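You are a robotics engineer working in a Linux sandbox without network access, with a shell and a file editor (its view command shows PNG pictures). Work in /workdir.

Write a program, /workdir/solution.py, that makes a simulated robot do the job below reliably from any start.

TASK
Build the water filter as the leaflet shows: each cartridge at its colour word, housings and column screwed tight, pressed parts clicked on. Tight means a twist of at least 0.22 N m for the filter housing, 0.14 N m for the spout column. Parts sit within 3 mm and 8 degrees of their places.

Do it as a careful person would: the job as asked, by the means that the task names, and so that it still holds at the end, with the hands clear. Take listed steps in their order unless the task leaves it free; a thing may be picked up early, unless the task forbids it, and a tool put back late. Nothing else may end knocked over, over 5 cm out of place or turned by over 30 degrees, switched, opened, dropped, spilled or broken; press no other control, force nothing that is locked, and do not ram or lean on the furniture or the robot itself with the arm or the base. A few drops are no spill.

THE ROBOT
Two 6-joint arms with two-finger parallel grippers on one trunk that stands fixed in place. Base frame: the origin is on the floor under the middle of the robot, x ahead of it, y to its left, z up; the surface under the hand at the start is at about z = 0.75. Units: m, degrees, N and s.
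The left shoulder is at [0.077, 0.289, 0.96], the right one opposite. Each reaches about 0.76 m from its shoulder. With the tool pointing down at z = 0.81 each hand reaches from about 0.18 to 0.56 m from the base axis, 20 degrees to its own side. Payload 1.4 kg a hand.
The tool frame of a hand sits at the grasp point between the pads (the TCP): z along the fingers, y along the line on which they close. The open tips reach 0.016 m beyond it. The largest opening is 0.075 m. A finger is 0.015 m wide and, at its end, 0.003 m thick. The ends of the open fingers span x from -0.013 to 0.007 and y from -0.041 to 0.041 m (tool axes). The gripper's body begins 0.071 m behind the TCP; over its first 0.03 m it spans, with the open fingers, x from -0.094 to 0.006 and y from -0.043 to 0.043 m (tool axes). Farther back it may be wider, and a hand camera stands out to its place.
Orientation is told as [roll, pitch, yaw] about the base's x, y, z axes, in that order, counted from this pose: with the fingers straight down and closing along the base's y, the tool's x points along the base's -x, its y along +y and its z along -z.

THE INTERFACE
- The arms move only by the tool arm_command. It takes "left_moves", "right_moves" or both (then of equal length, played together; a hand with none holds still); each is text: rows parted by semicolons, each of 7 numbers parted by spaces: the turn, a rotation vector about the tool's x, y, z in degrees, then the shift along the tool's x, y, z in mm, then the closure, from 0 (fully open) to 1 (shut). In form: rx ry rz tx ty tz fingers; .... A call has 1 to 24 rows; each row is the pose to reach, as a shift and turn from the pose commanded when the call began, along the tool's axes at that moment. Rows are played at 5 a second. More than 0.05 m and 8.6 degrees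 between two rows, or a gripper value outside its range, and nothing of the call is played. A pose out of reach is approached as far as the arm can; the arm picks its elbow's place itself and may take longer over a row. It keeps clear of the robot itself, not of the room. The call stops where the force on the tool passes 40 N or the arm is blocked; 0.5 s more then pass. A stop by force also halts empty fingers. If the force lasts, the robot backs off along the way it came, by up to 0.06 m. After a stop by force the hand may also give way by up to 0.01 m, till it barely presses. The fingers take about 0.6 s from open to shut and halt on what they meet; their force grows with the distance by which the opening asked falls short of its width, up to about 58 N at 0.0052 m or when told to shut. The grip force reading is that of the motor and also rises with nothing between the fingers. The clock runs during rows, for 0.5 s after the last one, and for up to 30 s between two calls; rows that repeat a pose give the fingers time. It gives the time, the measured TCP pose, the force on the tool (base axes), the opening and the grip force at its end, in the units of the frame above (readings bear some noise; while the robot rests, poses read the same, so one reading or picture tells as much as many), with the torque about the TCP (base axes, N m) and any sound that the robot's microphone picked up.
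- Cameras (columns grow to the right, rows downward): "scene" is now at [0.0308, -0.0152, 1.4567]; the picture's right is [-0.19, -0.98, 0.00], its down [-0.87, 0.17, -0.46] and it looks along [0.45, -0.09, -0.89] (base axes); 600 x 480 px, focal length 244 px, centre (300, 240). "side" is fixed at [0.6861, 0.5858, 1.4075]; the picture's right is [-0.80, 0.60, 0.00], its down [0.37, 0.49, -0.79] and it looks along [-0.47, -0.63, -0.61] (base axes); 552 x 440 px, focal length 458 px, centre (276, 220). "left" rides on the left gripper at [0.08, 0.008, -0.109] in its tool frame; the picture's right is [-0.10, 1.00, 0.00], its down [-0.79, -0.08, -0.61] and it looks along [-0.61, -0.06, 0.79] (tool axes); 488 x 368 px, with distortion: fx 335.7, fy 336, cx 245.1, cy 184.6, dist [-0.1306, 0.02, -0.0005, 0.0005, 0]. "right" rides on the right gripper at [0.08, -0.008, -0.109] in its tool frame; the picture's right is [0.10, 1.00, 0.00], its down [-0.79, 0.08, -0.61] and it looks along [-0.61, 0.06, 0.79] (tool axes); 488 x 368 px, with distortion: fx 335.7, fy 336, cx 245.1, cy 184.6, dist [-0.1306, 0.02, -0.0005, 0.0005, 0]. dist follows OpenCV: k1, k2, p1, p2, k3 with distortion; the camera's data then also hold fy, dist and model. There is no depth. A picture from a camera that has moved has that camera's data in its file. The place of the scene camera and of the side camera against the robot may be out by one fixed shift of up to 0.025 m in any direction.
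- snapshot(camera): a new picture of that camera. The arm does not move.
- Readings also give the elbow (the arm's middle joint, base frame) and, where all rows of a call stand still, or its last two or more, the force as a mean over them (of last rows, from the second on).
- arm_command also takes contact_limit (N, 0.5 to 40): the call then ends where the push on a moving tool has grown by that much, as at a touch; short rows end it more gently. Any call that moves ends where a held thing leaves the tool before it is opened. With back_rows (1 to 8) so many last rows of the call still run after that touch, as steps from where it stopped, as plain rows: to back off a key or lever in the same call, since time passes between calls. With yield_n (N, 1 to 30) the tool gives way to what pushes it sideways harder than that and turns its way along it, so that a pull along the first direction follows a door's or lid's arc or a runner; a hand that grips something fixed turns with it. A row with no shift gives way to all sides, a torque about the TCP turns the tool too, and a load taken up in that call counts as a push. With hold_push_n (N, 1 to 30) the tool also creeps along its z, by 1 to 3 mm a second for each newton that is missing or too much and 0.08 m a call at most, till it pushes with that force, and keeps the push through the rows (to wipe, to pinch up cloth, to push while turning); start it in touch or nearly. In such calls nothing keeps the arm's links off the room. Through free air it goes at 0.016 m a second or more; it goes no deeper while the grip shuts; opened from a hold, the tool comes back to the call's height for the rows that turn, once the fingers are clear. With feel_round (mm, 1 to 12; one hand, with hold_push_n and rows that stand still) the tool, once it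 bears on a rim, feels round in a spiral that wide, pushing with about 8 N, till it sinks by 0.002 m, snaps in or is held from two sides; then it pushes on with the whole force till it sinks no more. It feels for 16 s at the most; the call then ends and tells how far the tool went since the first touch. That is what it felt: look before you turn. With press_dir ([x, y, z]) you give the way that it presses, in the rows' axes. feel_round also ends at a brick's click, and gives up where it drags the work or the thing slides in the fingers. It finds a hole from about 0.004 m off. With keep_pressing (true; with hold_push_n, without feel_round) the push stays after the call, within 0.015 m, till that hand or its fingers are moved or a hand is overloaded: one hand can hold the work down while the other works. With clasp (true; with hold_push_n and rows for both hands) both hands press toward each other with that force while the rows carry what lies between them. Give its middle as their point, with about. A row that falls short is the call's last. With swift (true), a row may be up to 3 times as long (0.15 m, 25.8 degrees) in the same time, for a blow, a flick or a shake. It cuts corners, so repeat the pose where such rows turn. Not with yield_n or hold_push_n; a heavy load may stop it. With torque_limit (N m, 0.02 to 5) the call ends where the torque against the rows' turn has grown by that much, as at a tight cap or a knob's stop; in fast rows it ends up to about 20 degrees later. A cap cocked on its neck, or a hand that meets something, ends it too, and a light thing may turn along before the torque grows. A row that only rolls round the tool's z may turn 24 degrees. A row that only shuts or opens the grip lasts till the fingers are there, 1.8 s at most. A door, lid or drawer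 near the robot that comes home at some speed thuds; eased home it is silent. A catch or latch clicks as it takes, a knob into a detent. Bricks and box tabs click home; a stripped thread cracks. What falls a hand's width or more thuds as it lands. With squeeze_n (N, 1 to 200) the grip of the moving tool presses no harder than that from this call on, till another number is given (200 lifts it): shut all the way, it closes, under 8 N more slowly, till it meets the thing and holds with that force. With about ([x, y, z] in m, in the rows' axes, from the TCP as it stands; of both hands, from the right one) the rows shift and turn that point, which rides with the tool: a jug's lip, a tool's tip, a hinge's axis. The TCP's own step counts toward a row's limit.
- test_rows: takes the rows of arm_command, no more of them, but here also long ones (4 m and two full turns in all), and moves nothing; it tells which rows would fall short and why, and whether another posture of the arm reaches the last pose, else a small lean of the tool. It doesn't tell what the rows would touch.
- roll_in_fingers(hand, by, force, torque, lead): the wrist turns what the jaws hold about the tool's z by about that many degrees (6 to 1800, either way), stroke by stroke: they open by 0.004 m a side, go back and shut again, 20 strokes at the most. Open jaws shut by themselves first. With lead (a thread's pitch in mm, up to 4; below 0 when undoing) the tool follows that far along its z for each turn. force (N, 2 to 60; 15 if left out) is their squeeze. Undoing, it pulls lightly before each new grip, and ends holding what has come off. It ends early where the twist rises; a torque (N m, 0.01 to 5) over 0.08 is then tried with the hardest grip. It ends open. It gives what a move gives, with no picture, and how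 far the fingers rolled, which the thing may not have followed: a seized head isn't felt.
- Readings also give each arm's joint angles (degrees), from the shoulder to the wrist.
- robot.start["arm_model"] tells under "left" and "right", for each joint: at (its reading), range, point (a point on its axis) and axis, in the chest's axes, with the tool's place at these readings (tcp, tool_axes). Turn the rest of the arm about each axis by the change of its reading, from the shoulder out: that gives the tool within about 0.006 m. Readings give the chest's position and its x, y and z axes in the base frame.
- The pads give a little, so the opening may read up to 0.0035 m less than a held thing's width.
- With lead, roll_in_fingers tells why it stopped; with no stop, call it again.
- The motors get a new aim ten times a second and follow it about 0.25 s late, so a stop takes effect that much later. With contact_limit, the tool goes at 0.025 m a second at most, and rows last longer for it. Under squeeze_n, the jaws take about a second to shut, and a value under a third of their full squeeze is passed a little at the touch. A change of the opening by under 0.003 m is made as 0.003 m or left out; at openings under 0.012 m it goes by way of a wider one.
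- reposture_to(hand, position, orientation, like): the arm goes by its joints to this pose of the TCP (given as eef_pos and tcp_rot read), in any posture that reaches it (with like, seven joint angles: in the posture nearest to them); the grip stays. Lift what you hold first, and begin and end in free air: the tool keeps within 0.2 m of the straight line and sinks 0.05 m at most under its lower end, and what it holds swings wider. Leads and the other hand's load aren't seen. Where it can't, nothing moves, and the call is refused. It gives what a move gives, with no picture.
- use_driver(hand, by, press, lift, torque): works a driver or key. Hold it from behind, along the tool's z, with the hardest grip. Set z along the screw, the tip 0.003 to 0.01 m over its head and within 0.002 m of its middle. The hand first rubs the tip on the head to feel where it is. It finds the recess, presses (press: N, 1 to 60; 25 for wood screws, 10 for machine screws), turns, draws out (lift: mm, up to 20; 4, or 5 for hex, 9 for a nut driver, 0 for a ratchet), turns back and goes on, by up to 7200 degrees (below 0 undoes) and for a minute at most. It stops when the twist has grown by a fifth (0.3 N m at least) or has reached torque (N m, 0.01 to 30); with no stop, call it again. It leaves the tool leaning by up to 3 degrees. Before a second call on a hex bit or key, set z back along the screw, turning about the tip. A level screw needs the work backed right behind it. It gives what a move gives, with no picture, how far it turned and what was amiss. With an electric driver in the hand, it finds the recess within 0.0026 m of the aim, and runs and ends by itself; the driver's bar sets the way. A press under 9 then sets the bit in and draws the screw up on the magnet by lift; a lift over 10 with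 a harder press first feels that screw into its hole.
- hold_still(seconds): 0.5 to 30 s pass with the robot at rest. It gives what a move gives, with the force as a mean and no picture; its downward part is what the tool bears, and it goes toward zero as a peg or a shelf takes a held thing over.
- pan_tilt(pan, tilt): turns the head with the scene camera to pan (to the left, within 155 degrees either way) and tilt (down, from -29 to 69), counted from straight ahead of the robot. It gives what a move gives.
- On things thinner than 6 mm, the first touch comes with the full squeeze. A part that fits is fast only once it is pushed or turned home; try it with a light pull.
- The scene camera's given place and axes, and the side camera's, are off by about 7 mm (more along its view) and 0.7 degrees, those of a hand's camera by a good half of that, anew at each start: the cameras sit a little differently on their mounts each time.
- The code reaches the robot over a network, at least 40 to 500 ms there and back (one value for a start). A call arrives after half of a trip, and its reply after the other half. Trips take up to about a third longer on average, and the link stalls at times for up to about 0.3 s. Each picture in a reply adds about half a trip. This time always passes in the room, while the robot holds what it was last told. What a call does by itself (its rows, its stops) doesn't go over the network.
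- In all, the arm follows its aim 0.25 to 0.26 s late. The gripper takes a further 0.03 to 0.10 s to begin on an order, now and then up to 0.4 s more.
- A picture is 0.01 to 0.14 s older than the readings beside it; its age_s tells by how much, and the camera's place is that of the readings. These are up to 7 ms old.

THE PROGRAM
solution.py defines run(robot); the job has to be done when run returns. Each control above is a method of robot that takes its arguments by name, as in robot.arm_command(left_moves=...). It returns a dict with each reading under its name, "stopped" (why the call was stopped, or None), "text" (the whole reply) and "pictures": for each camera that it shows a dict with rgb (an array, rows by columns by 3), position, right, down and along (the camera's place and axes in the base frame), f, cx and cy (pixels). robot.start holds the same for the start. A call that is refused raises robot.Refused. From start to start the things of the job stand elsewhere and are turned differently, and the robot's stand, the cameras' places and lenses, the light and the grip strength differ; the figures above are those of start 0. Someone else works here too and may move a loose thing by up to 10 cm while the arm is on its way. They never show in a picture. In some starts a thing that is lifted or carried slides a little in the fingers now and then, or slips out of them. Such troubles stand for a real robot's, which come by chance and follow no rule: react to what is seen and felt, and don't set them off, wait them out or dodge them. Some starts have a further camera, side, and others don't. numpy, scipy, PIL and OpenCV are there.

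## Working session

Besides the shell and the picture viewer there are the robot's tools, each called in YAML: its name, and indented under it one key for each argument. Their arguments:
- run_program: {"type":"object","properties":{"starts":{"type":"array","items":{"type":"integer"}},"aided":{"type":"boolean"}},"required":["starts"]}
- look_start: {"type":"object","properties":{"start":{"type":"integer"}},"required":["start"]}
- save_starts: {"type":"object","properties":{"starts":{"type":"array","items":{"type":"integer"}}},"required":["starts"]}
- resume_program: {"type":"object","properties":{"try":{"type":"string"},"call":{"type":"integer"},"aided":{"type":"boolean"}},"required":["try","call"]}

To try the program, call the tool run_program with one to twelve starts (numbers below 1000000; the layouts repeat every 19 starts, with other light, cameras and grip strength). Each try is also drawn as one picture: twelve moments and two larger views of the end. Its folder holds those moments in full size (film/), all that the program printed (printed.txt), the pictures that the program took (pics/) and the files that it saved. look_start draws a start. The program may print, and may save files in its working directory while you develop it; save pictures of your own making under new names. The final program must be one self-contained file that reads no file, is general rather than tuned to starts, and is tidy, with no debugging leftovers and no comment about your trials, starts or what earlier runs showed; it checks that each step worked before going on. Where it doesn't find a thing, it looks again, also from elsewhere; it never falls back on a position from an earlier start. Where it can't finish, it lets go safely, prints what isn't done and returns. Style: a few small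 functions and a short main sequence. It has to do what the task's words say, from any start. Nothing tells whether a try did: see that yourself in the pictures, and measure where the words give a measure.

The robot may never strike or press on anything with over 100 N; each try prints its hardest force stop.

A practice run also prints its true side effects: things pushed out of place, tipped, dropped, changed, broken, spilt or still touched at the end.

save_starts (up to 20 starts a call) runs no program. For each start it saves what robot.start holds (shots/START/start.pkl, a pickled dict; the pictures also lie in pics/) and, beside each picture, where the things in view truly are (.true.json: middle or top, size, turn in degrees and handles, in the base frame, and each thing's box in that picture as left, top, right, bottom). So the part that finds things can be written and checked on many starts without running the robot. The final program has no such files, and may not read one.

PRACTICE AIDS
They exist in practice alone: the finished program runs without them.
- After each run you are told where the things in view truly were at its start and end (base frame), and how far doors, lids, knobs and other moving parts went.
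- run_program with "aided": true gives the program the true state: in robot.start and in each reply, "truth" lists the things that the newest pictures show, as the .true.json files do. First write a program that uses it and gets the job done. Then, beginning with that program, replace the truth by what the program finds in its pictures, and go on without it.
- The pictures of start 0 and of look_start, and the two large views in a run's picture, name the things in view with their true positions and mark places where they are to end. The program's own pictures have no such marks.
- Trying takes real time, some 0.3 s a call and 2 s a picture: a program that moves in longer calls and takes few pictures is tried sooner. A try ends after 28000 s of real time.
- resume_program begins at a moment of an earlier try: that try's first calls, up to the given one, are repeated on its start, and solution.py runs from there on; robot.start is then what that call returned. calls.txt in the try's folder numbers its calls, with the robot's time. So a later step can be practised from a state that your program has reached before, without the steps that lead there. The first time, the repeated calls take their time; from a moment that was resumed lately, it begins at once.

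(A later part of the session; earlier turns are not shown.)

View /workdir/v/a.png

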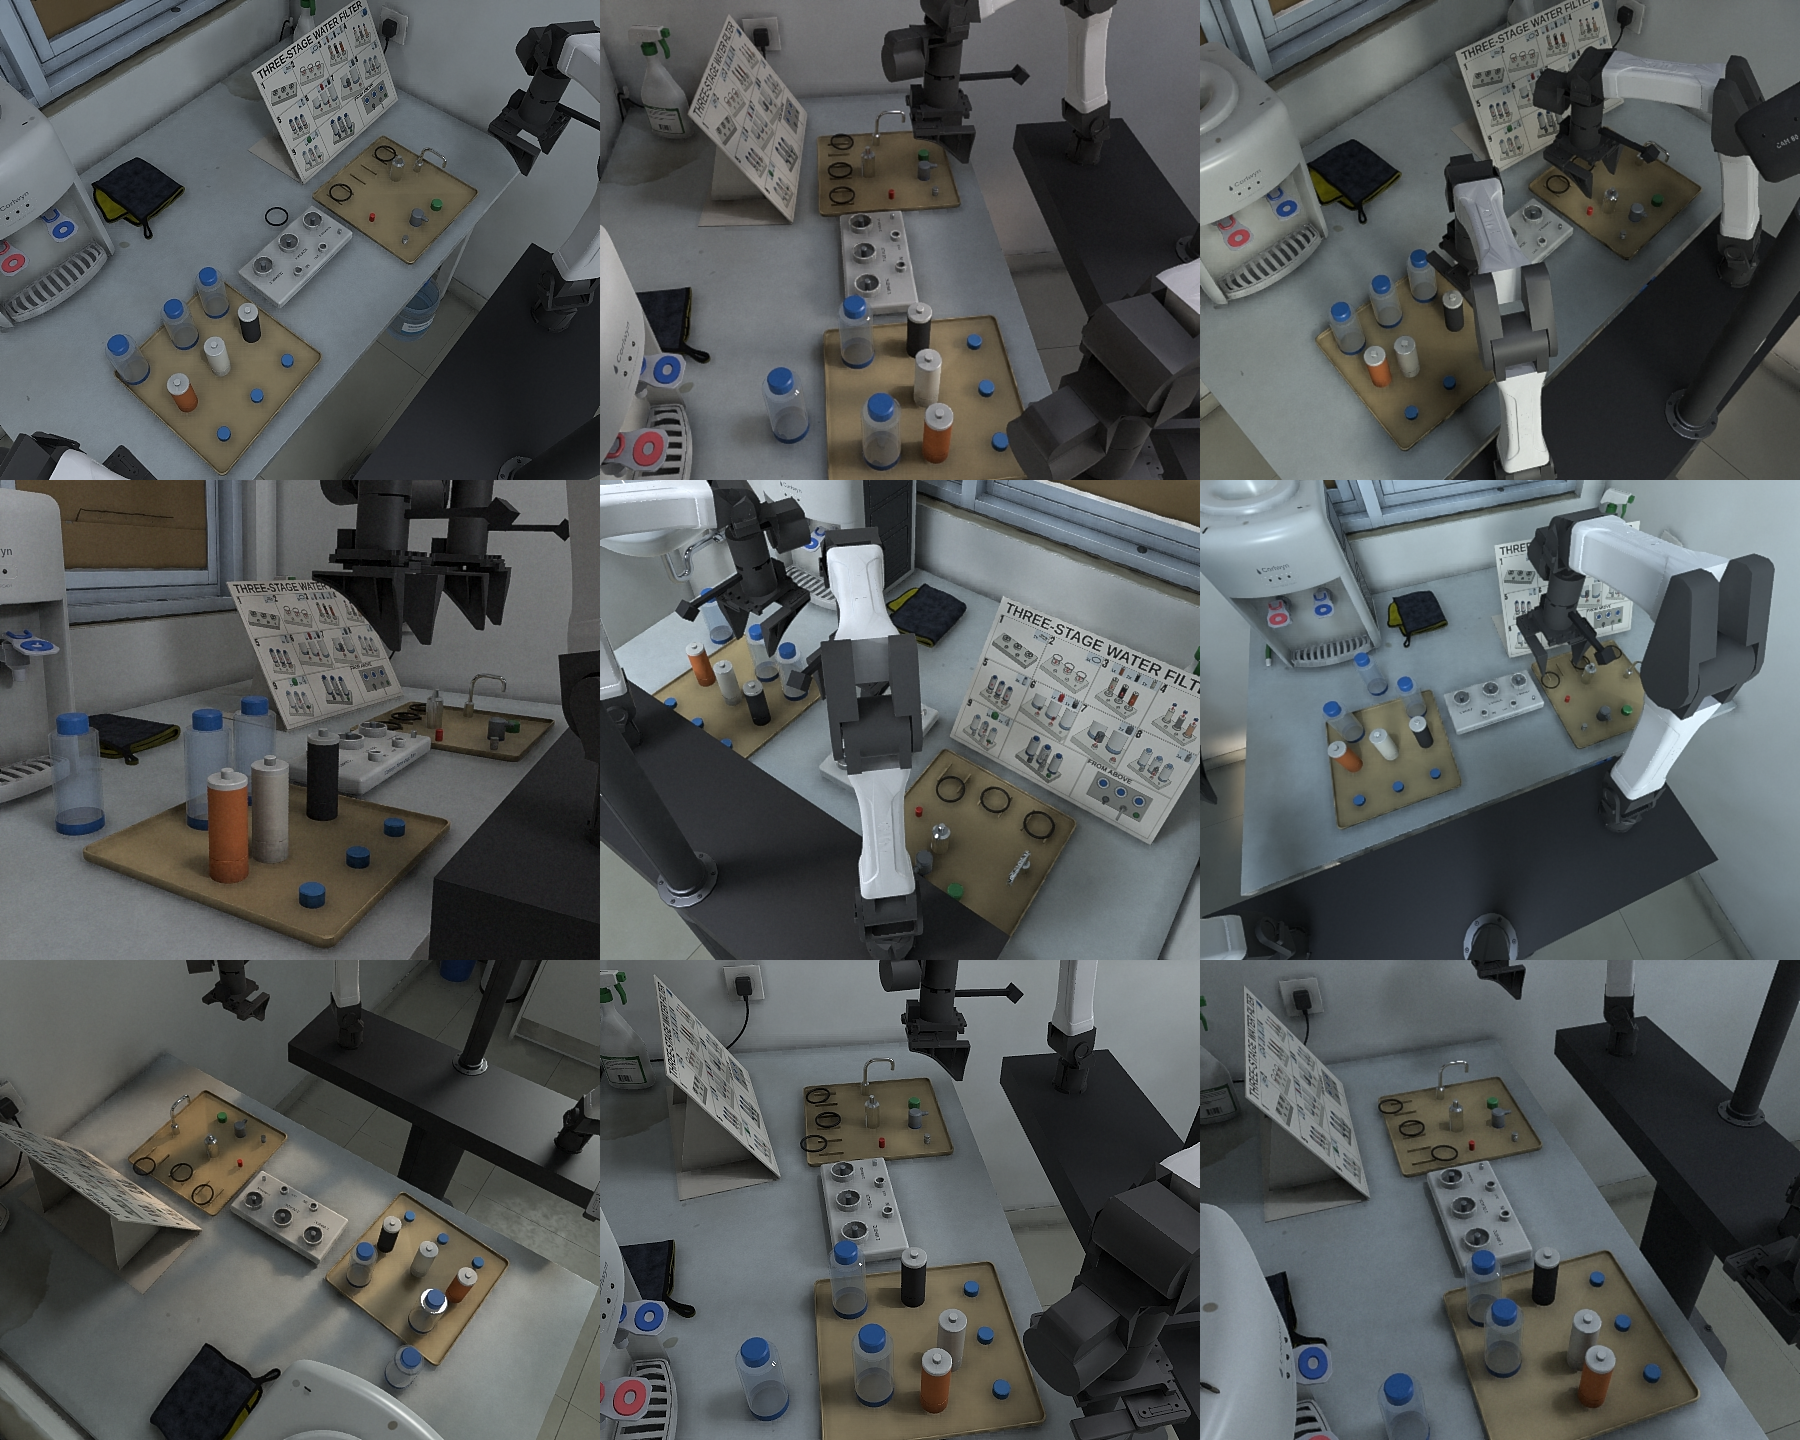

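```bash
cd /workdir; cat > lay.py <<'E'
import json,glob,pickle,numpy as np
for s in range(19):
    T={}
    for f in glob.glob(f'shots/{s}/pics/*.true.json'):
        for t in json.load(open(f))['things']:
            T[(t['name'],tuple(t['centre']))]=t
    st=pickle.load(open(f'shots/{s}/start.pkl','rb'))
    print('S',s,'side' in st['pictures'],st.get('head pan, tilt'),st['left_eef_pos'],st['left_tcp_rot'],st['right_eef_pos'],st['right_tcp_rot'],st['chest position'],st['pictures']['left']['f'],st['pictures']['left']['rgb'].shape)
    print('    '+' '.join(f"{k[0].split()[0][:4]}{k[0].split()[-1][:3]}({int(k[1][0]*1000)},{int(k[1][1]*1000)}"+(f",y{int(T[k]['yaw'])}" if k[0] in('filter base','inlet elbow') else '')+(f",z{int(k[1][2]*1000)}" if k[0] in('filter base',) else '')+(f",t{T[k]['tilt']}" if T[k]['tilt'] else '')+")" for k in sorted(T)))
E
python3 lay.py
```

```text
S 0 True [-11.2, 62.9] [0.3214, 0.0993, 0.9799] [-1.1, -0.9, -0.1] [0.2944, -0.1566, 0.9985] [0.5, 0.0, 0.0] [0.0001, -0.0, 0.9599] 335.7 (368, 488, 3)
    carbcar(300,115) cartcap(205,115) cartcap(205,205) cartcap(205,295) filtbas(350,-90,y-90,z776) filthou(400,115) filthou(425,299) filthou(519,199) flowlim(308,-281) houssea(384,-475,t12) houssea(384,-273,t8) houssea(411,-383) inleelb(220,-345,y-91) minecar(300,295) sedicar(300,205) spoucol(304,-325)
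S 1 True None [0.2832, 0.4344, 1.0081] [0.4, 0.1, 0.0] [0.2411, -0.4888, 1.0042] [-0.6, -0.2, -0.3] [0.0001, -0.0, 0.9598] 335.7 (368, 488, 3)
    carbcar(493,63) cartcap(392,239) cartcap(395,149) cartcap(398,59) filtbas(550,-140,y-90,z776) filthou(590,157) filthou(593,67) filthou(609,269) flowlim(486,-336) houssea(586,-528) houssea(590,-348) houssea(664,-197) inleelb(397,-399,y-91) inlestr(391,-334) minecar(486,243) sedicar(490,153)
S 2 True None [0.2921, 0.4171, 0.9769] [0.8, 0.5, 0.1] [0.3417, -0.1988, 0.9789] [0.8, -0.5, 0.1] [-0.0001, -0.0, 0.9601] 335.7 (368, 488, 3)
    carbcar(450,65) cartcap(355,65) cartcap(355,155) cartcap(355,245) filtbas(500,-140,y-90,z776) filthou(527,238) filthou(550,65) filthou(658,180) flowlim(450,-335) houssea(545,-550,t10) houssea(555,-435) houssea(555,-345) inleelb(363,-400,y-90) inlestr(355,-335) minecar(450,245) sedicar(450,155)
S 3 True None [0.3169, 0.1155, 0.9791] [0.2, -0.9, 0.0] [0.3405, -0.2014, 0.9791] [1.0, -0.7, -0.1] [-0.0002, -0.0, 0.96] 335.7 (368, 488, 3)
    carbcar(410,126) cartcap(315,133) cartcap(322,223) cartcap(328,313) filtbas(450,-90,y-90,z776) filthou(510,119) filthou(516,209) filthou(523,299) flowlim(400,-285) houssea(505,-385) houssea(505,-295) houssea(518,-474) inleelb(313,-350,y-90) inlestr(305,-285) minecar(423,306) sedicar(400,254)
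S 4 True None [0.3049, 0.1392, 0.979] [-0.2, -0.6, -0.2] [0.3017, -0.1404, 0.9789] [0.8, 0.0, 0.2] [0.0, 0.0, 0.9598] 335.7 (368, 488, 3)
    carbcar(400,165) cartcap(305,165) cartcap(305,255) cartcap(305,345) filtbas(450,-40,y-90,z776) filthou(500,165) filthou(500,255) filthou(623,341) flowlim(400,-235) houssea(505,-425) houssea(505,-335) houssea(505,-245) inleelb(313,-300,y-90) inlestr(305,-235) minecar(400,345) sedicar(390,289)
S 5 True None [0.2911, 0.1656, 1.0088] [0.9, 0.1, -0.2] [0.265, -0.058, 1.0153] [0.7, -0.1, 0.7] [-0.0001, -0.0001, 0.9599] 335.7 (368, 488, 3)
    carbcar(296,213) cartcap(201,218) cartcap(205,308) cartcap(210,398) filtbas(387,-32,y3,z776) filthou(395,208) filthou(400,298) filthou(428,479) flowlim(300,-185) houssea(378,-204,t8) houssea(405,-375) houssea(405,-285) inleelb(213,-250,y-90) minecar(305,393) sedicar(300,303) spoucol(269,-251)
S 6 True [-21.4, 60.0] [0.3031, 0.3875, 0.9767] [0.8, 1.1, 0.3] [0.3527, -0.3007, 0.9787] [0.5, -0.5, 0.7] [-0.0, -0.0001, 0.9599] 335.7 (368, 488, 3)
    carbcar(400,15) cartcap(305,15) cartcap(305,105) cartcap(305,195) filtbas(450,-190,y-90,z776) filthou(489,184) filthou(500,15) filthou(617,101) flowlim(384,-384) houssea(463,-371,t8) houssea(489,-596) houssea(489,-484) inleelb(297,-450,y-90) inlestr(289,-385) minecar(400,195) sedicar(400,105)
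S 7 True None [0.2876, 0.4227, 0.9753] [0.9, 0.7, 0.3] [0.2293, -0.5006, 0.9773] [-0.5, 0.4, -0.2] [-0.0, 0.0, 0.9599] 335.7 (368, 488, 3)
    carbcar(484,74) cartcap(389,83) cartcap(398,172) cartcap(406,262) filtbas(552,-147,y-89,z776) filthou(583,64) filthou(592,222) filthou(712,237) flowlim(500,-335) houssea(605,-435) houssea(623,-350,t12) houssea(645,-523,t2) inleelb(413,-400,y-90) inlestr(405,-335) minecar(501,253) sedicar(492,163)
S 8 True None [0.279, 0.4363, 0.9756] [0.7, 0.8, 0.2] [0.3238, -0.2219, 0.979] [0.6, 0.4, 0.0] [-0.0, 0.0001, 0.9599] 335.7 (368, 488, 3)
    carbcar(450,115) cartcap(355,115) cartcap(355,205) cartcap(355,295) filtbas(511,-94,y-87,z776) filthou(529,266) filthou(550,115) filthou(675,263) flowlim(450,-285) houssea(555,-385) houssea(572,-488,t8) houssea(589,-303,t1) inleelb(363,-350,y-90) inlestr(355,-285) minecar(450,295) sedicar(417,236)
S 9 True None [0.2515, 0.4769, 0.9763] [0.5, 0.1, 0.3] [0.2732, -0.4455, 0.9761] [-0.3, 0.1, -0.2] [-0.0, 0.0001, 0.96] 335.7 (368, 488, 3)
    carbcar(450,215) cartcap(355,215) cartcap(355,305) cartcap(355,395) filtbas(500,10,y-90,z776) filthou(550,215) filthou(550,305) filthou(703,366) flowlim(450,-185) houssea(509,-184,t8) houssea(555,-285) houssea(583,-379,t1) inleelb(363,-250,y-90) inlestr(355,-185) minecar(450,395) sedicar(442,338)
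S 10 True None [0.2928, 0.4171, 0.9763] [0.9, 0.5, 0.3] [0.3102, -0.2439, 0.9791] [0.7, -0.4, 0.1] [0.0001, 0.0001, 0.9599] 335.7 (368, 488, 3)
    carbcar(368,80) cartcap(274,89) cartcap(283,179) cartcap(292,268) filtbas(450,-140,y-90,z776) filthou(468,70) filthou(477,159) filthou(605,211) flowlim(398,-337) houssea(513,-413,t8) houssea(541,-323,t2) houssea(542,-528,t1) inleelb(314,-405,y-87) inlestr(303,-341) minecar(387,259) sedicar(378,169)
S 11 True [-5.9, 65.9] [0.3012, 0.1505, 0.9788] [0.0, -0.9, -0.2] [0.311, -0.3036, 0.9799] [-0.6, -1.7, 0.0] [-0.0001, -0.0, 0.9599] 335.7 (368, 488, 3)
    carbcar(266,162) cartcap(171,165) cartcap(173,255) cartcap(175,344) filtbas(350,-40,y-90,z776) filthou(366,160) filthou(368,250) filthou(487,331) flowlim(300,-235) houssea(405,-335) houssea(425,-246,t1) houssea(438,-418,t1) inleelb(213,-300,y-90) inlestr(205,-235) minecar(270,342) sedicar(268,252)
S 12 True [3.0, 59.5] [0.294, 0.1581, 0.9794] [-0.8, -0.2, 0.0] [0.3106, -0.1175, 0.9785] [0.5, 0.3, 0.2] [-0.0, 0.0001, 0.9601] 335.7 (368, 488, 3)
    carbcar(425,160) cartcap(329,250) cartcap(329,340) cartcap(330,160) filtbas(455,-44,y-90,z776) filthou(461,484) filthou(524,251) filthou(525,161) flowlim(400,-235) houssea(461,-219,t11) houssea(480,-428,t12) houssea(521,-334) inleelb(313,-300,y-90) inlestr(305,-235) minecar(424,340) sedicar(424,250)
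S 13 True None [0.2754, 0.4431, 0.9764] [-0.2, 0.9, 0.1] [0.2467, -0.4788, 0.9772] [0.0, 0.2, -0.3] [-0.0001, 0.0001, 0.96] 335.7 (368, 488, 3)
    carbcar(500,115) cartcap(405,115) cartcap(405,205) cartcap(405,295) filtbas(550,-90,y-90,z776) filthou(600,115) filthou(706,204) filthou(743,346) flowlim(485,-282) houssea(552,-286,t8) houssea(556,-471,t11) houssea(589,-382) inleelb(397,-346,y-90) inlestr(390,-281) minecar(500,295) sedicar(500,205)
S 14 True None [0.2548, 0.4701, 0.9769] [0.0, 0.3, 0.1] [0.2703, -0.455, 0.9768] [-0.6, 0.6, -0.2] [-0.0002, 0.0001, 0.9598] 335.7 (368, 488, 3)
    carbcar(450,165) cartcap(355,165) cartcap(355,255) cartcap(355,345) filtbas(500,-40,y-90,z776) filthou(544,462) filthou(550,165) filthou(550,255) flowlim(450,-235) houssea(534,-444,t8) houssea(566,-281,t8) houssea(619,-135) inleelb(363,-300,y-90) inlestr(355,-235) minecar(450,345) sedicar(450,255)
S 15 True None [0.2994, 0.1471, 0.9789] [-0.8, -0.3, -0.2] [0.2975, -0.1506, 0.9786] [0.8, -0.1, 0.0] [-0.0, -0.0, 0.96] 335.7 (368, 488, 3)
    carbcar(353,165) cartcap(251,341) cartcap(254,251) cartcap(258,161) filtbas(400,-40,y-90,z776) filthou(421,355) filthou(449,259) filthou(453,169) flowlim(316,-231) houssea(421,-238) houssea(425,-328) houssea(428,-418) inleelb(231,-299,y-88) inlestr(221,-235) minecar(345,345) sedicar(349,255)
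S 16 True None [0.2669, 0.4531, 0.9758] [0.8, 0.5, 0.3] [0.3088, -0.13, 0.98] [1.4, -1.0, 0.3] [0.0002, -0.0, 0.96] 335.7 (368, 488, 3)
    carbcar(483,248) cartcap(300,159) cartcap(390,156) cartcap(480,153) filtbas(462,-44,y-88,z776) filthou(307,354) filthou(487,348) filthou(625,292) flowlim(400,-235) houssea(474,-431,t10) houssea(495,-332) houssea(505,-245) inleelb(313,-300,y-90) inlestr(305,-235) minecar(303,254) sedicar(393,251)
S 17 True None [0.2527, 0.4751, 0.9769] [0.1, -0.1, 0.2] [0.3035, -0.1394, 0.9789] [1.0, -0.4, 0.2] [-0.0002, -0.0001, 0.96] 335.7 (368, 488, 3)
    carbcar(400,165) cartcap(305,165) cartcap(305,255) cartcap(305,345) filtbas(450,-40,y-90,z776) filthou(486,316) filthou(500,165) filthou(592,348) flowlim(400,-235) houssea(478,-381,t13) houssea(497,-216,t12) houssea(562,-132) inleelb(313,-300,y-90) inlestr(305,-235) minecar(400,345) sedicar(400,255)
S 18 True None [0.2889, 0.4198, 0.9772] [0.0, 0.3, 0.3] [0.3443, -0.1991, 0.9786] [-0.4, -0.8, 0.0] [-0.0001, 0.0, 0.96] 335.7 (368, 488, 3)
    carbcar(428,62) cartcap(330,240) cartcap(331,150) cartcap(333,60) filtbas(500,-140,y-90,z776) filthou(506,244) filthou(526,153) filthou(528,63) flowlim(427,-335) houssea(512,-529,t13) houssea(565,-355,t1) houssea(611,-219) inleelb(339,-399,y-91) inlestr(332,-334) minecar(425,242) sedicar(426,152)
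```

```bash
cd /workdir; python3 - <<'E'
import json,numpy as np
from PIL import Image
im=Image.open('shots/5/pics/000_scene.png').crop((330,100,600,380)).resize((1350,1400),Image.LANCZOS); im.save('v/a.png')
c=json.load(open('shots/5/pics/000_scene.json'))
print(c)
def ray(u,v): 
    d=np.array(c['along'])+np.array(c['right'])*(u-c['cx'])/c['f']+np.array(c['down'])*(v-c['cy'])/c['f']; return d
for u,v in [(350,250),(550,363)]:
    d=ray(u,v);p=np.array(c['position']); print(p+d*(0.75-p[2])/d[2])
E
```

```text
{'position': [-0.1455, -0.4803, 1.6665], 'right': [0.5845, -0.8114, 0.0], 'down': [-0.6245, -0.4499, -0.6384], 'along': [0.518, 0.3732, -0.7697], 'f': 559.5, 'cx': 300.0, 'cy': 240.0, 'age_s': 0.118}
[ 0.51047639 -0.13692766  0.75      ]
[ 0.50093382 -0.5691875   0.75      ]
```

View /workdir/v/a.png

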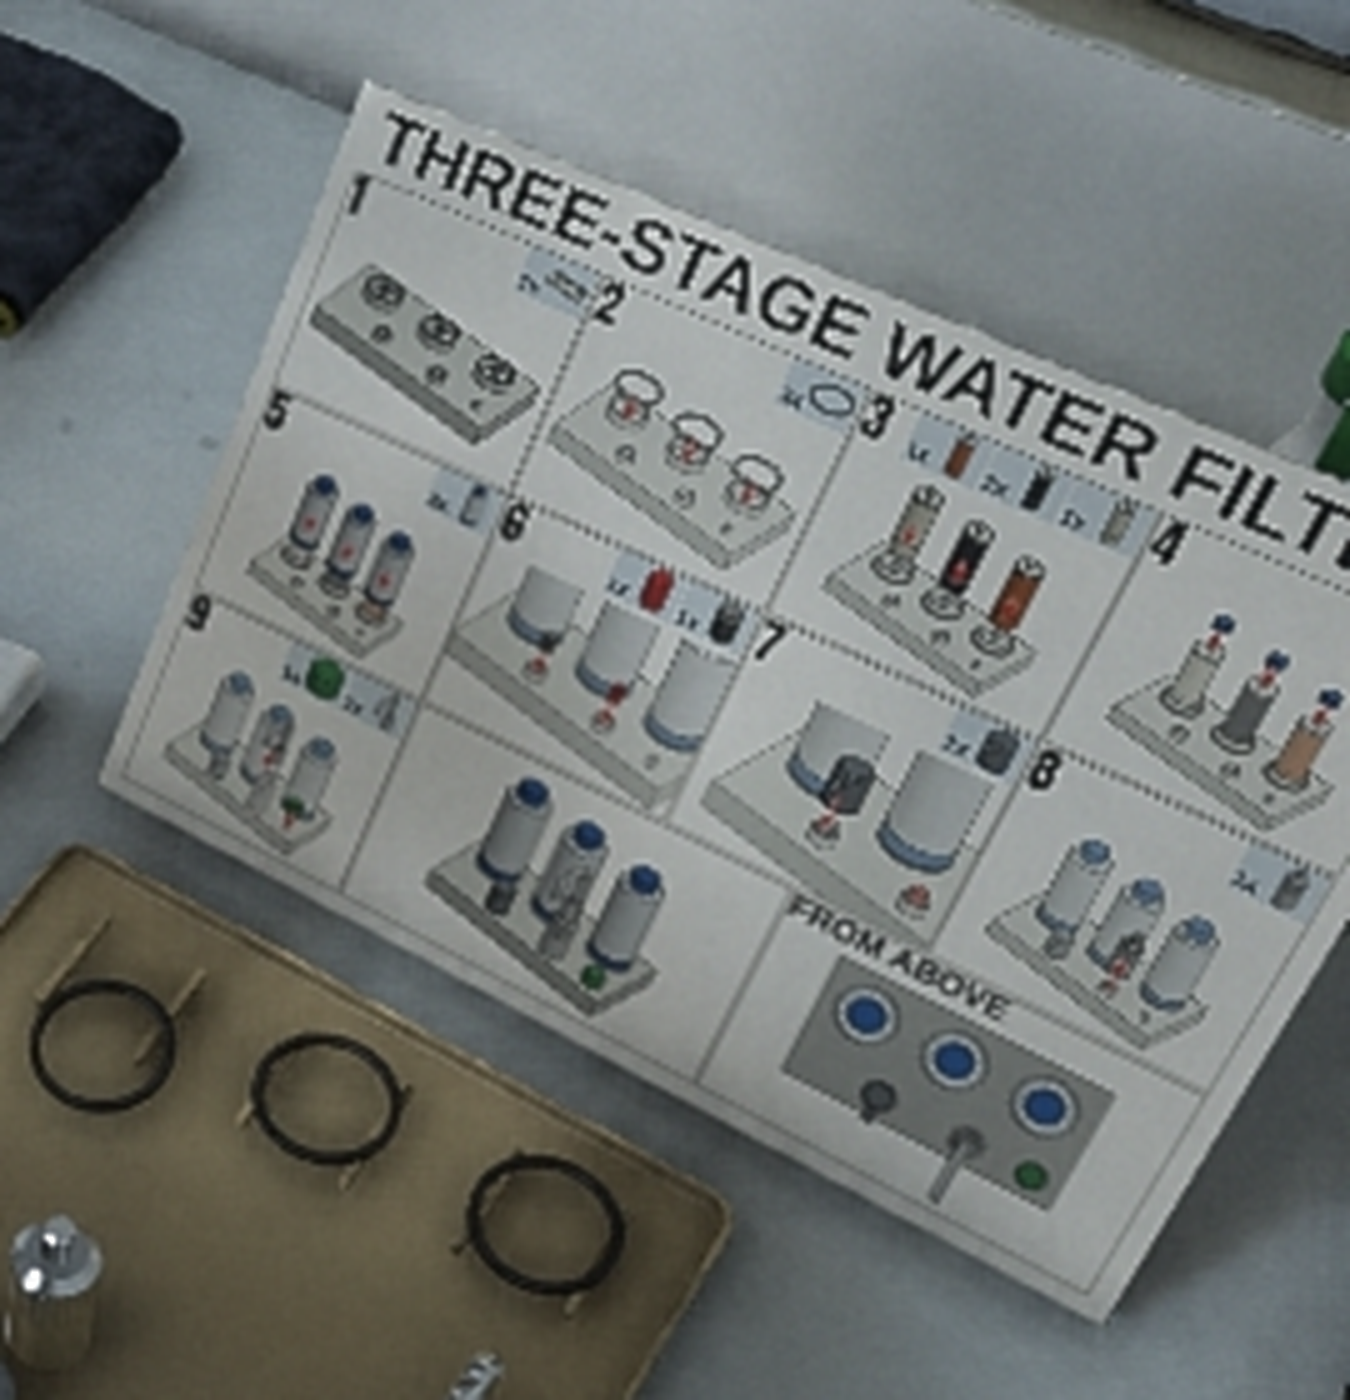

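```bash
cd /workdir; cat > kin.py <<'E'
import numpy as np, pickle
from scipy.spatial.transform import Rotation as Ro
R0=np.diag([-1.,1,-1])
def rpy2R(r): return Ro.from_euler('xyz',r,degrees=True).as_matrix()@R0
class Arm:
    def __init__(s,start,h):
        m=start['arm_model'][h]; s.at=np.array(m['at']); s.rng=np.array(m['range']); s.pt=np.array(m['point']); s.ax=np.array(m['axis']); s.tcp=np.array(m['tcp']); s.R=np.array(m['tool_axes']).T
        s.c=np.array(start['chest position'])
    def fk(s,q,all=False):
        R=np.eye(3); t=np.zeros(3); P=[];A=[]
        for i in range(7):
            P.append(R@s.pt[i]+t+s.c); A.append(R@s.ax[i])
            if i==2: continue
            Ri=Ro.from_rotvec(s.ax[i]/np.linalg.norm(s.ax[i])*np.radians(q[i]-s.at[i])).as_matrix()
            t=t+R@(s.pt[i]-Ri@s.pt[i]); R=R@Ri
        if all: return R@s.tcp+t+s.c,R@s.R,np.array(P),np.array(A)
        return R@s.tcp+t+s.c,R@s.R
E
python3 - <<'E'
from kin import *
np.set_printoptions(precision=4,suppress=True)
for k in (0,1,5):
  st=pickle.load(open(f'shots/{k}/start.pkl','rb'))
  for h in('left','right'):
    a=Arm(st,h)
    p,R=a.fk(a.at); print(p,st[h+'_eef_pos'],np.abs(R-rpy2R(st[h+'_tcp_rot'])).max())
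    if k<2:
      p,R,P,A=a.fk([0,0,0,90,0,90,0],True); print(p,'\n',R,'\n',np.c_[P,A])
E
```

```text
[0.3213 0.0995 0.9799] [0.3214, 0.0993, 0.9799] 0.0006465465831119951
[0.5654 0.3    1.2399] 
 [[ 0.0001  0.      1.    ]
 [ 0.      1.      0.    ]
 [-1.      0.     -0.    ]] 
 [[ 0.0601  0.3     0.919   0.      0.     -1.    ]
 [ 0.08    0.3     0.9599 -0.0001  1.      0.    ]
 [ 0.08    0.3     0.9599  0.      0.      0.    ]
 [ 0.0801  0.3     1.2239 -0.0001  1.     -0.    ]
 [ 0.3251  0.3     1.2839 -0.0001  1.     -0.    ]
 [ 0.399   0.3001  1.3234  0.      0.      0.9999]
 [ 0.4343  0.3001  1.2839 -1.     -0.      0.    ]]
[ 0.2945 -0.1565  0.9986] [0.2944, -0.1566, 0.9985] 0.0006734645016260657
[ 0.5655 -0.3     1.2398] 
 [[-0.0001  0.      1.    ]
 [-0.0001  1.     -0.    ]
 [-1.     -0.0001 -0.0001]] 
 [[ 0.0601 -0.3     0.919   0.      0.      1.    ]
 [ 0.0801 -0.3     0.9599 -0.0001  1.      0.    ]
 [ 0.0801 -0.3     0.9599  0.      0.      0.    ]
 [ 0.0801 -0.3     1.2239 -0.0001  1.     -0.    ]
 [ 0.3252 -0.3     1.2839 -0.0001  1.      0.    ]
 [ 0.3991 -0.3     1.3234 -0.0001 -0.     -1.    ]
 [ 0.4345 -0.2999  1.2839  1.     -0.     -0.0001]]
[0.2832 0.4344 1.008 ] [0.2832, 0.4344, 1.0081] 0.0006
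[0.5654 0.3    1.2397] 
 [[-0.0002  0.0001  1.    ]
 [-0.      1.     -0.0001]
 [-1.     -0.     -0.0002]] 
 [[ 0.0601  0.3     0.9189  0.      0.     -1.    ]
 [ 0.0801  0.3     0.9598  0.0001  1.      0.    ]
 [ 0.0801  0.3     0.9598  0.      0.      0.    ]
 [ 0.0801  0.3     1.2238  0.0001  1.      0.    ]
 [ 0.3251  0.3     1.2838  0.0001  1.      0.    ]
 [ 0.3992  0.2999  1.3233  0.0002 -0.      1.    ]
 [ 0.4344  0.3     1.2838 -1.      0.0001  0.0002]]
[ 0.2414 -0.4887  1.004 ] [0.2411, -0.4888, 1.0042] 0.0009100835059570392
[ 0.5654 -0.3     1.2398] 
 [[-0.     -0.0001  1.    ]
 [-0.      1.     -0.    ]
 [-1.      0.      0.    ]] 
 [[ 0.0601 -0.3     0.9189  0.      0.      1.    ]
 [ 0.0801 -0.3     0.9598  0.      1.      0.    ]
 [ 0.0801 -0.3     0.9598  0.      0.      0.    ]
 [ 0.0801 -0.2999  1.2238  0.      1.     -0.    ]
 [ 0.3252 -0.3     1.2838  0.      1.     -0.    ]
 [ 0.3991 -0.3     1.3233 -0.      0.     -1.    ]
 [ 0.4345 -0.3     1.2837  1.     -0.      0.    ]]
[0.291  0.1657 1.0088] [0.2911, 0.1656, 1.0088] 0.0004133131988028737
[ 0.265  -0.0583  1.0152] [0.265, -0.058, 1.0153] 0.0007830177723044656
```

```bash
cd /workdir; cat > solution.py <<'E'
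import numpy as np, pickle, time
from scipy.spatial.transform import Rotation as Ro
R0=np.diag([-1.,1,-1])
def rpy2R(r): return Ro.from_euler('xyz',r,degrees=True).as_matrix()@R0
np.set_printoptions(precision=4,suppress=True,linewidth=200)
class H:
    def __init__(s,robot,h):
        s.r=robot;s.h=h;s.p=np.array(robot.start[h+'_eef_pos']);s.R=rpy2R(robot.start[h+'_tcp_rot']);s.g=0
    def go(s,p,rpy,g=None,step=0.03,**kw):
        p=np.array(p,float);R=rpy2R(rpy);g=s.g if g is None else g
        rv=Ro.from_matrix(s.R.T@R).as_rotvec(degrees=True);d=s.R.T@(p-s.p)
        n=int(max(1,np.ceil(np.linalg.norm(d)/step),np.ceil(np.linalg.norm(rv)/7)))
        rows='; '.join(' '.join(f'{x:.3f}' for x in [*(rv*k/n),*(d*1000*k/n),g]) for k in range(1,n+1))
        t=time.time()
        r=s.r.arm_command(**{s.h+'_moves':rows},**kw)
        s.p,s.R,s.g=p,R,g
        print('go',p,rpy,'->',r[s.h+'_eef_pos'],r[s.h+'_tcp_rot'],r['stopped'],list(r['pictures']),r[s.h+'_ft_force'],r[s.h+'_joint angles'],round(time.time()-t,2))
        return r
def run(robot):
    print([a for a in dir(robot) if not a.startswith('_')])
    R=H(robot,'right');L=H(robot,'left')
    r=R.go([0.33,-0.35,1.0],[0,-20,0]); print(r['text']); print(r.keys())
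    r=robot.snapshot(camera='right'); print(r['text'])
    print(robot.test_rows(right_moves='0 0 0 -400 0 0 0'))
    for z,x in((0.93,0.47),(0.85,0.43)):
      for y in (-0.24,-0.35,-0.46):
        R.go([x,y,z],[0,-20,0]); robot.snapshot(camera='right')
    R.go([0.43,-0.35,0.95],[0,-20,0])
    for p in ([0.3,-0.38,0.92],[0.22,-0.3,0.88],[0.22,-0.2,0.86],[0.35,-0.2,0.88],[0.38,-0.03,0.9],[0.38,-0.03,0.85]):
        R.go(p,[0,0,0]); robot.snapshot(camera='right')
E
```

```text
(no output)
```

run_program:
  starts: [5]
  aided: true

```text
start 5: the program ran to its end; ended at 24 s after 28 calls; force stops 0; side effects: none; picture: runs/002_start5/film.png
truly, at the start (base frame, m): filter base middle [0.387, -0.032, 0.776], turned 3.0 degrees; housing seal middle [0.378, -0.204, 0.76], turned 30.0 degrees; sediment cartridge middle [0.3, 0.303, 0.808], turned -93.0 degrees; cartridge cap middle [0.21, 0.398, 0.761], turned -93.0 degrees; housing seal middle [0.405, -0.285, 0.763], turned -90.0 degrees; carbon cartridge middle [0.296, 0.213, 0.808], turned -93.0 degrees; cartridge cap middle [0.205, 0.308, 0.761], turned -93.0 degrees; housing seal middle [0.405, -0.375, 0.763], turned -90.0 degrees; mineral cartridge middle [0.305, 0.393, 0.808], turned -93.0 degrees; cartridge cap middle [0.201, 0.218, 0.761], turned -93.0 degrees; flow limiter middle [0.3, -0.185, 0.764], turned -90.0 degrees; filter housing middle [0.428, 0.479, 0.816], turned -66.0 degrees; filter housing middle [0.4, 0.298, 0.82], turned -93.0 degrees; filter housing middle [0.395, 0.208, 0.82], turned -93.0 degrees; inlet elbow middle [0.213, -0.25, 0.772], turned -90.0 degrees; spout column middle [0.269, -0.251, 0.79], turned -25.0 degrees
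truly, at the end (base frame, m): filter base middle [0.387, -0.032, 0.776], turned 3.0 degrees; housing seal middle [0.378, -0.204, 0.76], turned 30.0 degrees; sediment cartridge middle [0.3, 0.303, 0.808], turned -93.0 degrees; cartridge cap middle [0.21, 0.398, 0.761], turned -93.0 degrees; housing seal middle [0.405, -0.285, 0.763], turned -90.0 degrees; carbon cartridge middle [0.296, 0.213, 0.808], turned -93.0 degrees; cartridge cap middle [0.205, 0.308, 0.761], turned -93.0 degrees; housing seal middle [0.405, -0.375, 0.763], turned -90.0 degrees; mineral cartridge middle [0.305, 0.393, 0.808], turned -93.0 degrees; cartridge cap middle [0.201, 0.218, 0.761], turned -93.0 degrees; flow limiter middle [0.3, -0.185, 0.764], turned -90.0 degrees; filter housing middle [0.428, 0.479, 0.816], turned -66.0 degrees; filter housing middle [0.4, 0.298, 0.82], turned -93.0 degrees; filter housing middle [0.395, 0.208, 0.82], turned -93.0 degrees; inlet elbow middle [0.213, -0.25, 0.772], turned -90.0 degrees; spout column middle [0.269, -0.251, 0.79], turned -25.0 degrees
yaw': -93.0, 'tilt': 0, 'foot_top_z': [0.754, 0.887]}, {'name': 'filter housing', 'centre': [0.395, 0.208, 0.82], 'size': [0.054, 0.054, 0.133], 'yaw': -93.0, 'tilt': 0, 'foot_top_z': [0.754, 0.887]}, {'name': 'inlet elbow', 'centre': [0.213, -0.25, 0.772], 'size': [0.029, 0.043, 0.037], 'yaw': -90.0, 'tilt': 0, 'foot_top_z': [0.754, 0.791]}, {'name': 'spout column', 'centre': [0.269, -0.251, 0.79], 'size': [0.03, 0.03, 0.073], 'yaw': -25.0, 'tilt': 0, 'foot_top_z': [0.754, 0.827]}], 'pictures': {}}
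go [ 0.47 -0.24  0.93] [0, -20, 0] -> [0.4647, -0.2417, 0.9301] [0.3, -19.2, 0.2] None [] [-3.0, -1.4, -0.7] [8.3, 22.6, 0.0, 88.5, 49.9, 92.3, 7.7] 1.25
go [ 0.47 -0.35  0.93] [0, -20, 0] -> [0.4673, -0.3498, 0.9303] [-0.5, -19.6, -0.3] None [] [0.5, 0.9, -0.4] [-7.0, 22.5, 0.0, 88.6, 49.3, 88.2, -6.3] 0.79
go [ 0.47 -0.46  0.93] [0, -20, 0] -> [0.4696, -0.4594, 0.9325] [-0.7, -20.4, -0.2] None [] [-3.0, 1.1, -0.6] [-21.8, 28.8, 0.0, 79.0, 52.9, 83.3, -20.4] 0.91
go [ 0.43 -0.24  0.85] [0, -20, 0] -> [0.4302, -0.2389, 0.85] [0.4, -19.5, 0.3] None [] [0.5, -0.5, 0.6] [9.5, 20.6, 0.0, 110.5, 29.6, 92.7, 8.7] 1.37
go [ 0.43 -0.35  0.85] [0, -20, 0] -> [0.4247, -0.3496, 0.845] [-0.4, -18.8, -0.3] None [] [-0.5, 0.9, -1.5] [-7.8, 20.2, 0.0, 112.2, 28.9, 88.0, -7.1] 1.09
go [ 0.43 -0.46  0.85] [0, -20, 0] -> [0.4306, -0.4602, 0.8514] [-0.8, -20.4, -0.1] None [] [-2.9, 1.8, 0.2] [-24.0, 25.6, 0.0, 102.9, 32.4, 82.6, -22.5] 0.9
go [ 0.43 -0.35  0.95] [0, -20, 0] -> [0.4293, -0.35, 0.941] [0.5, -19.1, 0.1] None [] [-1.6, 0.4, -1.8] [-8.2, 14.6, 0.0, 96.7, 50.0, 86.8, -7.9] 1.07
go [ 0.3  -0.38  0.92] [0, 0, 0] -> [0.305, -0.3777, 0.918] [0.6, -0.6, -0.2] None [] [0.3, 0.5, 0.3] [-15.5, 7.3, 0.0, 111.0, 61.3, 89.2, -15.3] 1.18
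go [ 0.22 -0.3   0.88] [0, 0, 0] -> [0.2212, -0.3011, 0.8817] [0.9, 0.8, 0.2] None [] [0.9, -0.5, 0.0] [-0.9, -9.5, 0.0, 136.3, 53.9, 89.1, -1.2] 1.25
go [ 0.22 -0.2   0.86] [0, 0, 0] -> [0.2139, -0.2038, 0.8602] [0.7, 1.3, 0.2] None [] [-2.2, -1.5, 0.0] [25.0, -3.4, 0.0, 136.6, 47.7, 88.8, 24.8] 1.09
go [ 0.35 -0.2   0.88] [0, 0, 0] -> [0.3497, -0.1968, 0.8814] [1.2, -0.4, 0.0] None [] [-3.2, -0.3, -0.9] [16.7, 19.8, 0.0, 104.0, 55.5, 88.9, 16.7] 0.98
go [ 0.38 -0.03  0.9 ] [0, 0, 0] -> [0.3803, -0.0309, 0.9032] [1.5, 0.0, 0.3] None [] [-3.4, -3.8, -0.9] [36.0, 42.2, 0.0, 64.4, 72.6, 88.8, 35.7] 1.13
go [ 0.38 -0.03  0.85] [0, 0, 0] -> [0.3818, -0.0293, 0.8587] [1.4, 0.1, 0.3] None [] [0.4, 0.0, 0.6] [36.1, 44.4, 0.0, 70.7, 64.1, 88.7, 35.7] 0.6
```

```bash
cd /workdir; ls runs/002_start5 runs/002_start5/pics | head -70; cut -c1-400 runs/002_start5/printed.txt | head -60; head -c 1500 runs/002_start5/calls.txt
```

```text
runs/002_start5:
calls.txt
film
film.png
pics
printed.txt
solution.py

runs/002_start5/pics:
000_left.json
000_left.png
000_right.json
000_right.png
000_scene.json
000_scene.png
000_side.json
000_side.png
002_right.json
002_right.png
005_right.json
005_right.png
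008_right.json
008_right.png
010_right.json
010_right.png
012_right.json
012_right.png
015_right.json
015_right.png
017_right.json
017_right.png
020_right.json
020_right.png
023_right.json
023_right.png
025_right.json
025_right.png
027_right.json
027_right.png
030_right.json
030_right.png
032_right.json
032_right.png
['Refused', 'start']
go [ 0.33 -0.35  1.  ] [0, -20, 0] -> [0.3293, -0.3501, 1.0002] [-0.3, -19.4, -0.3] None [] [0.5, 0.7, -0.2] [-10.9, -7.8, 0.0, 106.9, 61.7, 86.9, -10.0] 1.99
time_s: 2.7
left_eef_pos: [0.2912, 0.1657, 1.0088]
left_tcp_rot: [0.9, 0.1, -0.2]
left_ft_force: [-0.1, 0.2, 0.2]
left_ft_torque: [-0.02, -0.03, 0.01]
left_width: 0.075
left_gripper_force: 0.1
left_joint angles: [26.4, 8.2, 0.0, 89.3, 83.0, 90.8, 26.2]
left_elbow: [0.111, 0.2739, 1.2211]
right_eef_pos: [0.3293, -0.3501, 1.0002]
right_tcp_rot: [-0.3, -19.4, -0.3]
right_ft_force: [0.5, 0.7, -0.2]
right_ft_torque: [-0.05, -0.01, -0.05]
right_width: 0.075
right_gripper_force: 0.1
right_joint angles: [-10.9, -7.8, 0.0, 106.9, 61.7, 86.9, -10.0]
right_elbow: [0.0449, -0.2969, 1.2219]
right joints allow a turn about the tool's z of: [140.0, -110.0]
chest position: [-0.0001, -0.0001, 0.9599]
chest axes: [[1.0, 0.0, 0.0], [0.0, 1.0, 0.0], [0.0, 0.0, 1.0]]
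dict_keys(['stopped', 'text', 'time_s', 'left_eef_pos', 'left_tcp_rot', 'left_ft_force', 'left_ft_torque', 'left_width', 'left_gripper_force', 'left_joint angles', 'left_elbow', 'right_eef_pos', 'right_tcp_rot', 'right_ft_force', 'right_ft_torque', 'right_width', 'right_gripper_force', 'right_joint angles', 'right_elbow', "right joints allow a turn about the tool's z of", 'chest position', 'chest 
taken
{'stopped': None, 'text': 'right hand would fall short: row 1 (row 1: joint 4 at its end (1 is at the shoulder); short by 0.224 m and 0.0 degrees; no clear posture reaches the last pose from here)', 'right hand would fall short': 'row 1 (row 1: joint 4 at its end (1 is at the shoulder); short by 0.224 m and 0.0 degrees; no clear posture reaches the last pose from here)', 'truth': [{'name': 'filter
go [ 0.47 -0.24  0.93] [0, -20, 0] -> [0.4647, -0.2417, 0.9301] [0.3, -19.2, 0.2] None [] [-3.0, -1.4, -0.7] [8.3, 22.6, 0.0, 88.5, 49.9, 92.3, 7.7] 1.25
go [ 0.47 -0.35  0.93] [0, -20, 0] -> [0.4673, -0.3498, 0.9303] [-0.5, -19.6, -0.3] None [] [0.5, 0.9, -0.4] [-7.0, 22.5, 0.0, 88.6, 49.3, 88.2, -6.3] 0.79
go [ 0.47 -0.46  0.93] [0, -20, 0] -> [0.4696, -0.4594, 0.9325] [-0.7, -20.4, -0.2] None [] [-3.0, 1.1, -0.6] [-21.8, 28.8, 0.0, 79.0, 52.9, 83.3, -20.4] 0.91
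go [ 0.43 -0.24  0.85] [0, -20, 0] -> [0.4302, -0.2389, 0.85] [0.4, -19.5, 0.3] None [] [0.5, -0.5, 0.6] [9.5, 20.6, 0.0, 110.5, 29.6, 92.7, 8.7] 1.37
go [ 0.43 -0.35  0.85] [0, -20, 0] -> [0.4247, -0.3496, 0.845] [-0.4, -18.8, -0.3] None [] [-0.5, 0.9, -1.5] [-7.8, 20.2, 0.0, 112.2, 28.9, 88.0, -7.1] 1.09
go [ 0.43 -0.46  0.85] [0, -20, 0] -> [0.4306, -0.4602, 0.8514] [-0.8, -20.4, -0.1] None [] [-2.9, 1.8, 0.2] [-24.0, 25.6, 0.0, 102.9, 32.4, 82.6, -22.5] 0.9
go [ 0.43 -0.35  0.95] [0, -20, 0] -> [0.4293, -0.35, 0.941] [0.5, -19.1, 0.1] None [] [-1.6, 0.4, -1.8] [-8.2, 14.6, 0.0, 96.7, 50.0, 86.8, -7.9] 1.07
go [ 0.3  -0.38  0.92] [0, 0, 0] -> [0.305, -0.3777, 0.918] [0.6, -0.6, -0.2] None [] [0.3, 0.5, 0.3] [-15.5, 7.3, 0.0, 111.0, 61.3, 89.2, -15.3] 1.18
go [ 0.22 -0.3   0.88] [0, 0, 0] -> [0.2212, -0.3011, 0.8817] [0.9, 0.8, 0.2] None [] [0.9, -0.5, 0.0] [-0.9, -9.5, 0.0, 136.3, 53.9, 89.1, -1.2] 1.25
go [ 0.22 -0.2   0.86] [0, 0, 0] -> [0.2139, -0.2038, 0.8602] [0.7, 1.3, 0.2] None [] [-2.2, -1.5, 0.0] [25.0, -3.4, 0.0, 136.6, 47.7, 88.8, 24.8] 1.09
go [ 0.35 -0.2   0.88] [0, 0, 0] -> [0.3497, -0.1968, 0.8814] [1.2, -0.4, 0.0] None [] [-3.2, -0.3, -0.9] [16.7, 19.8, 0.0, 104.0, 55.5, 88.9, 16.7] 0.98
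go [ 0.38 -0.03  0.9 ] [0, 0, 0] -> [0.3803, -0.0309, 0.9032] [1.5, 0.0, 0.3] None [] [-3.4, -3.8, -0.9] [36.0, 42.2, 0.0, 64.4, 72.6, 88.8, 35.7] 1.13
go [ 0.38 -0.03  0.85] [0, 0, 0] -> [0.3818, -0.0293, 0.8587] [1.4, 0.1, 0.3] None [] [0.4, 0.0, 0.6] [36.1, 44.4, 0.0, 70.7, 64.1, 88.7, 35.7] 0.6
1 2.7 s arm_command
2 2.8 s snapshot
3 2.9 s test_rows
4 4.8 s arm_command
5 4.9 s snapshot
6 6.3 s arm_command
7 6.4 s snapshot
8 7.8 s arm_command
9 7.9 s snapshot
10 10.1 s arm_command
11 10.2 s snapshot
12 11.6 s arm_command
13 11.6 s snapshot
14 13.1 s arm_command
15 13.1 s snapshot
16 14.7 s arm_command
17 16.3 s arm_command
18 16.4 s snapshot
19 18.0 s arm_command
20 18.0 s snapshot
21 19.4 s arm_command
22 19.5 s snapshot
23 21.1 s arm_command
24 21.2 s snapshot
25 23.0 s arm_command
26 23.1 s snapshot
27 24.1 s arm_command
28 24.1 s snapshot
```

```bash
cd /workdir; cat > mos.py <<'E'
import sys,glob
from PIL import Image
def mos(files,out='v/a.png',cols=3,scale=1.0,rot=True):
    ims=[Image.open(f).convert('RGB') for f in files]
    if rot: ims=[i.rotate(180) for i in ims]
    w,h=int(ims[0].width*scale),int(ims[0].height*scale)
    W=Image.new('RGB',(w*cols,h*((len(ims)+cols-1)//cols)))
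    for k,i in enumerate(ims): W.paste(i.resize((w,h),Image.LANCZOS),((k%cols)*w,(k//cols)*h))
    W.save(out)
if __name__=='__main__':
    mos(sys.argv[4:],sys.argv[1],int(sys.argv[2]),float(sys.argv[3]))
E
F=($(ls runs/002_start5/pics/*right.png)); echo ${#F[@]}; python3 mos.py v/a.png 3 1.3 ${F[@]: -12:6};python3 mos.py v/b.png 3 1.3 ${F[@]: -6:6}
```

```text
14
```

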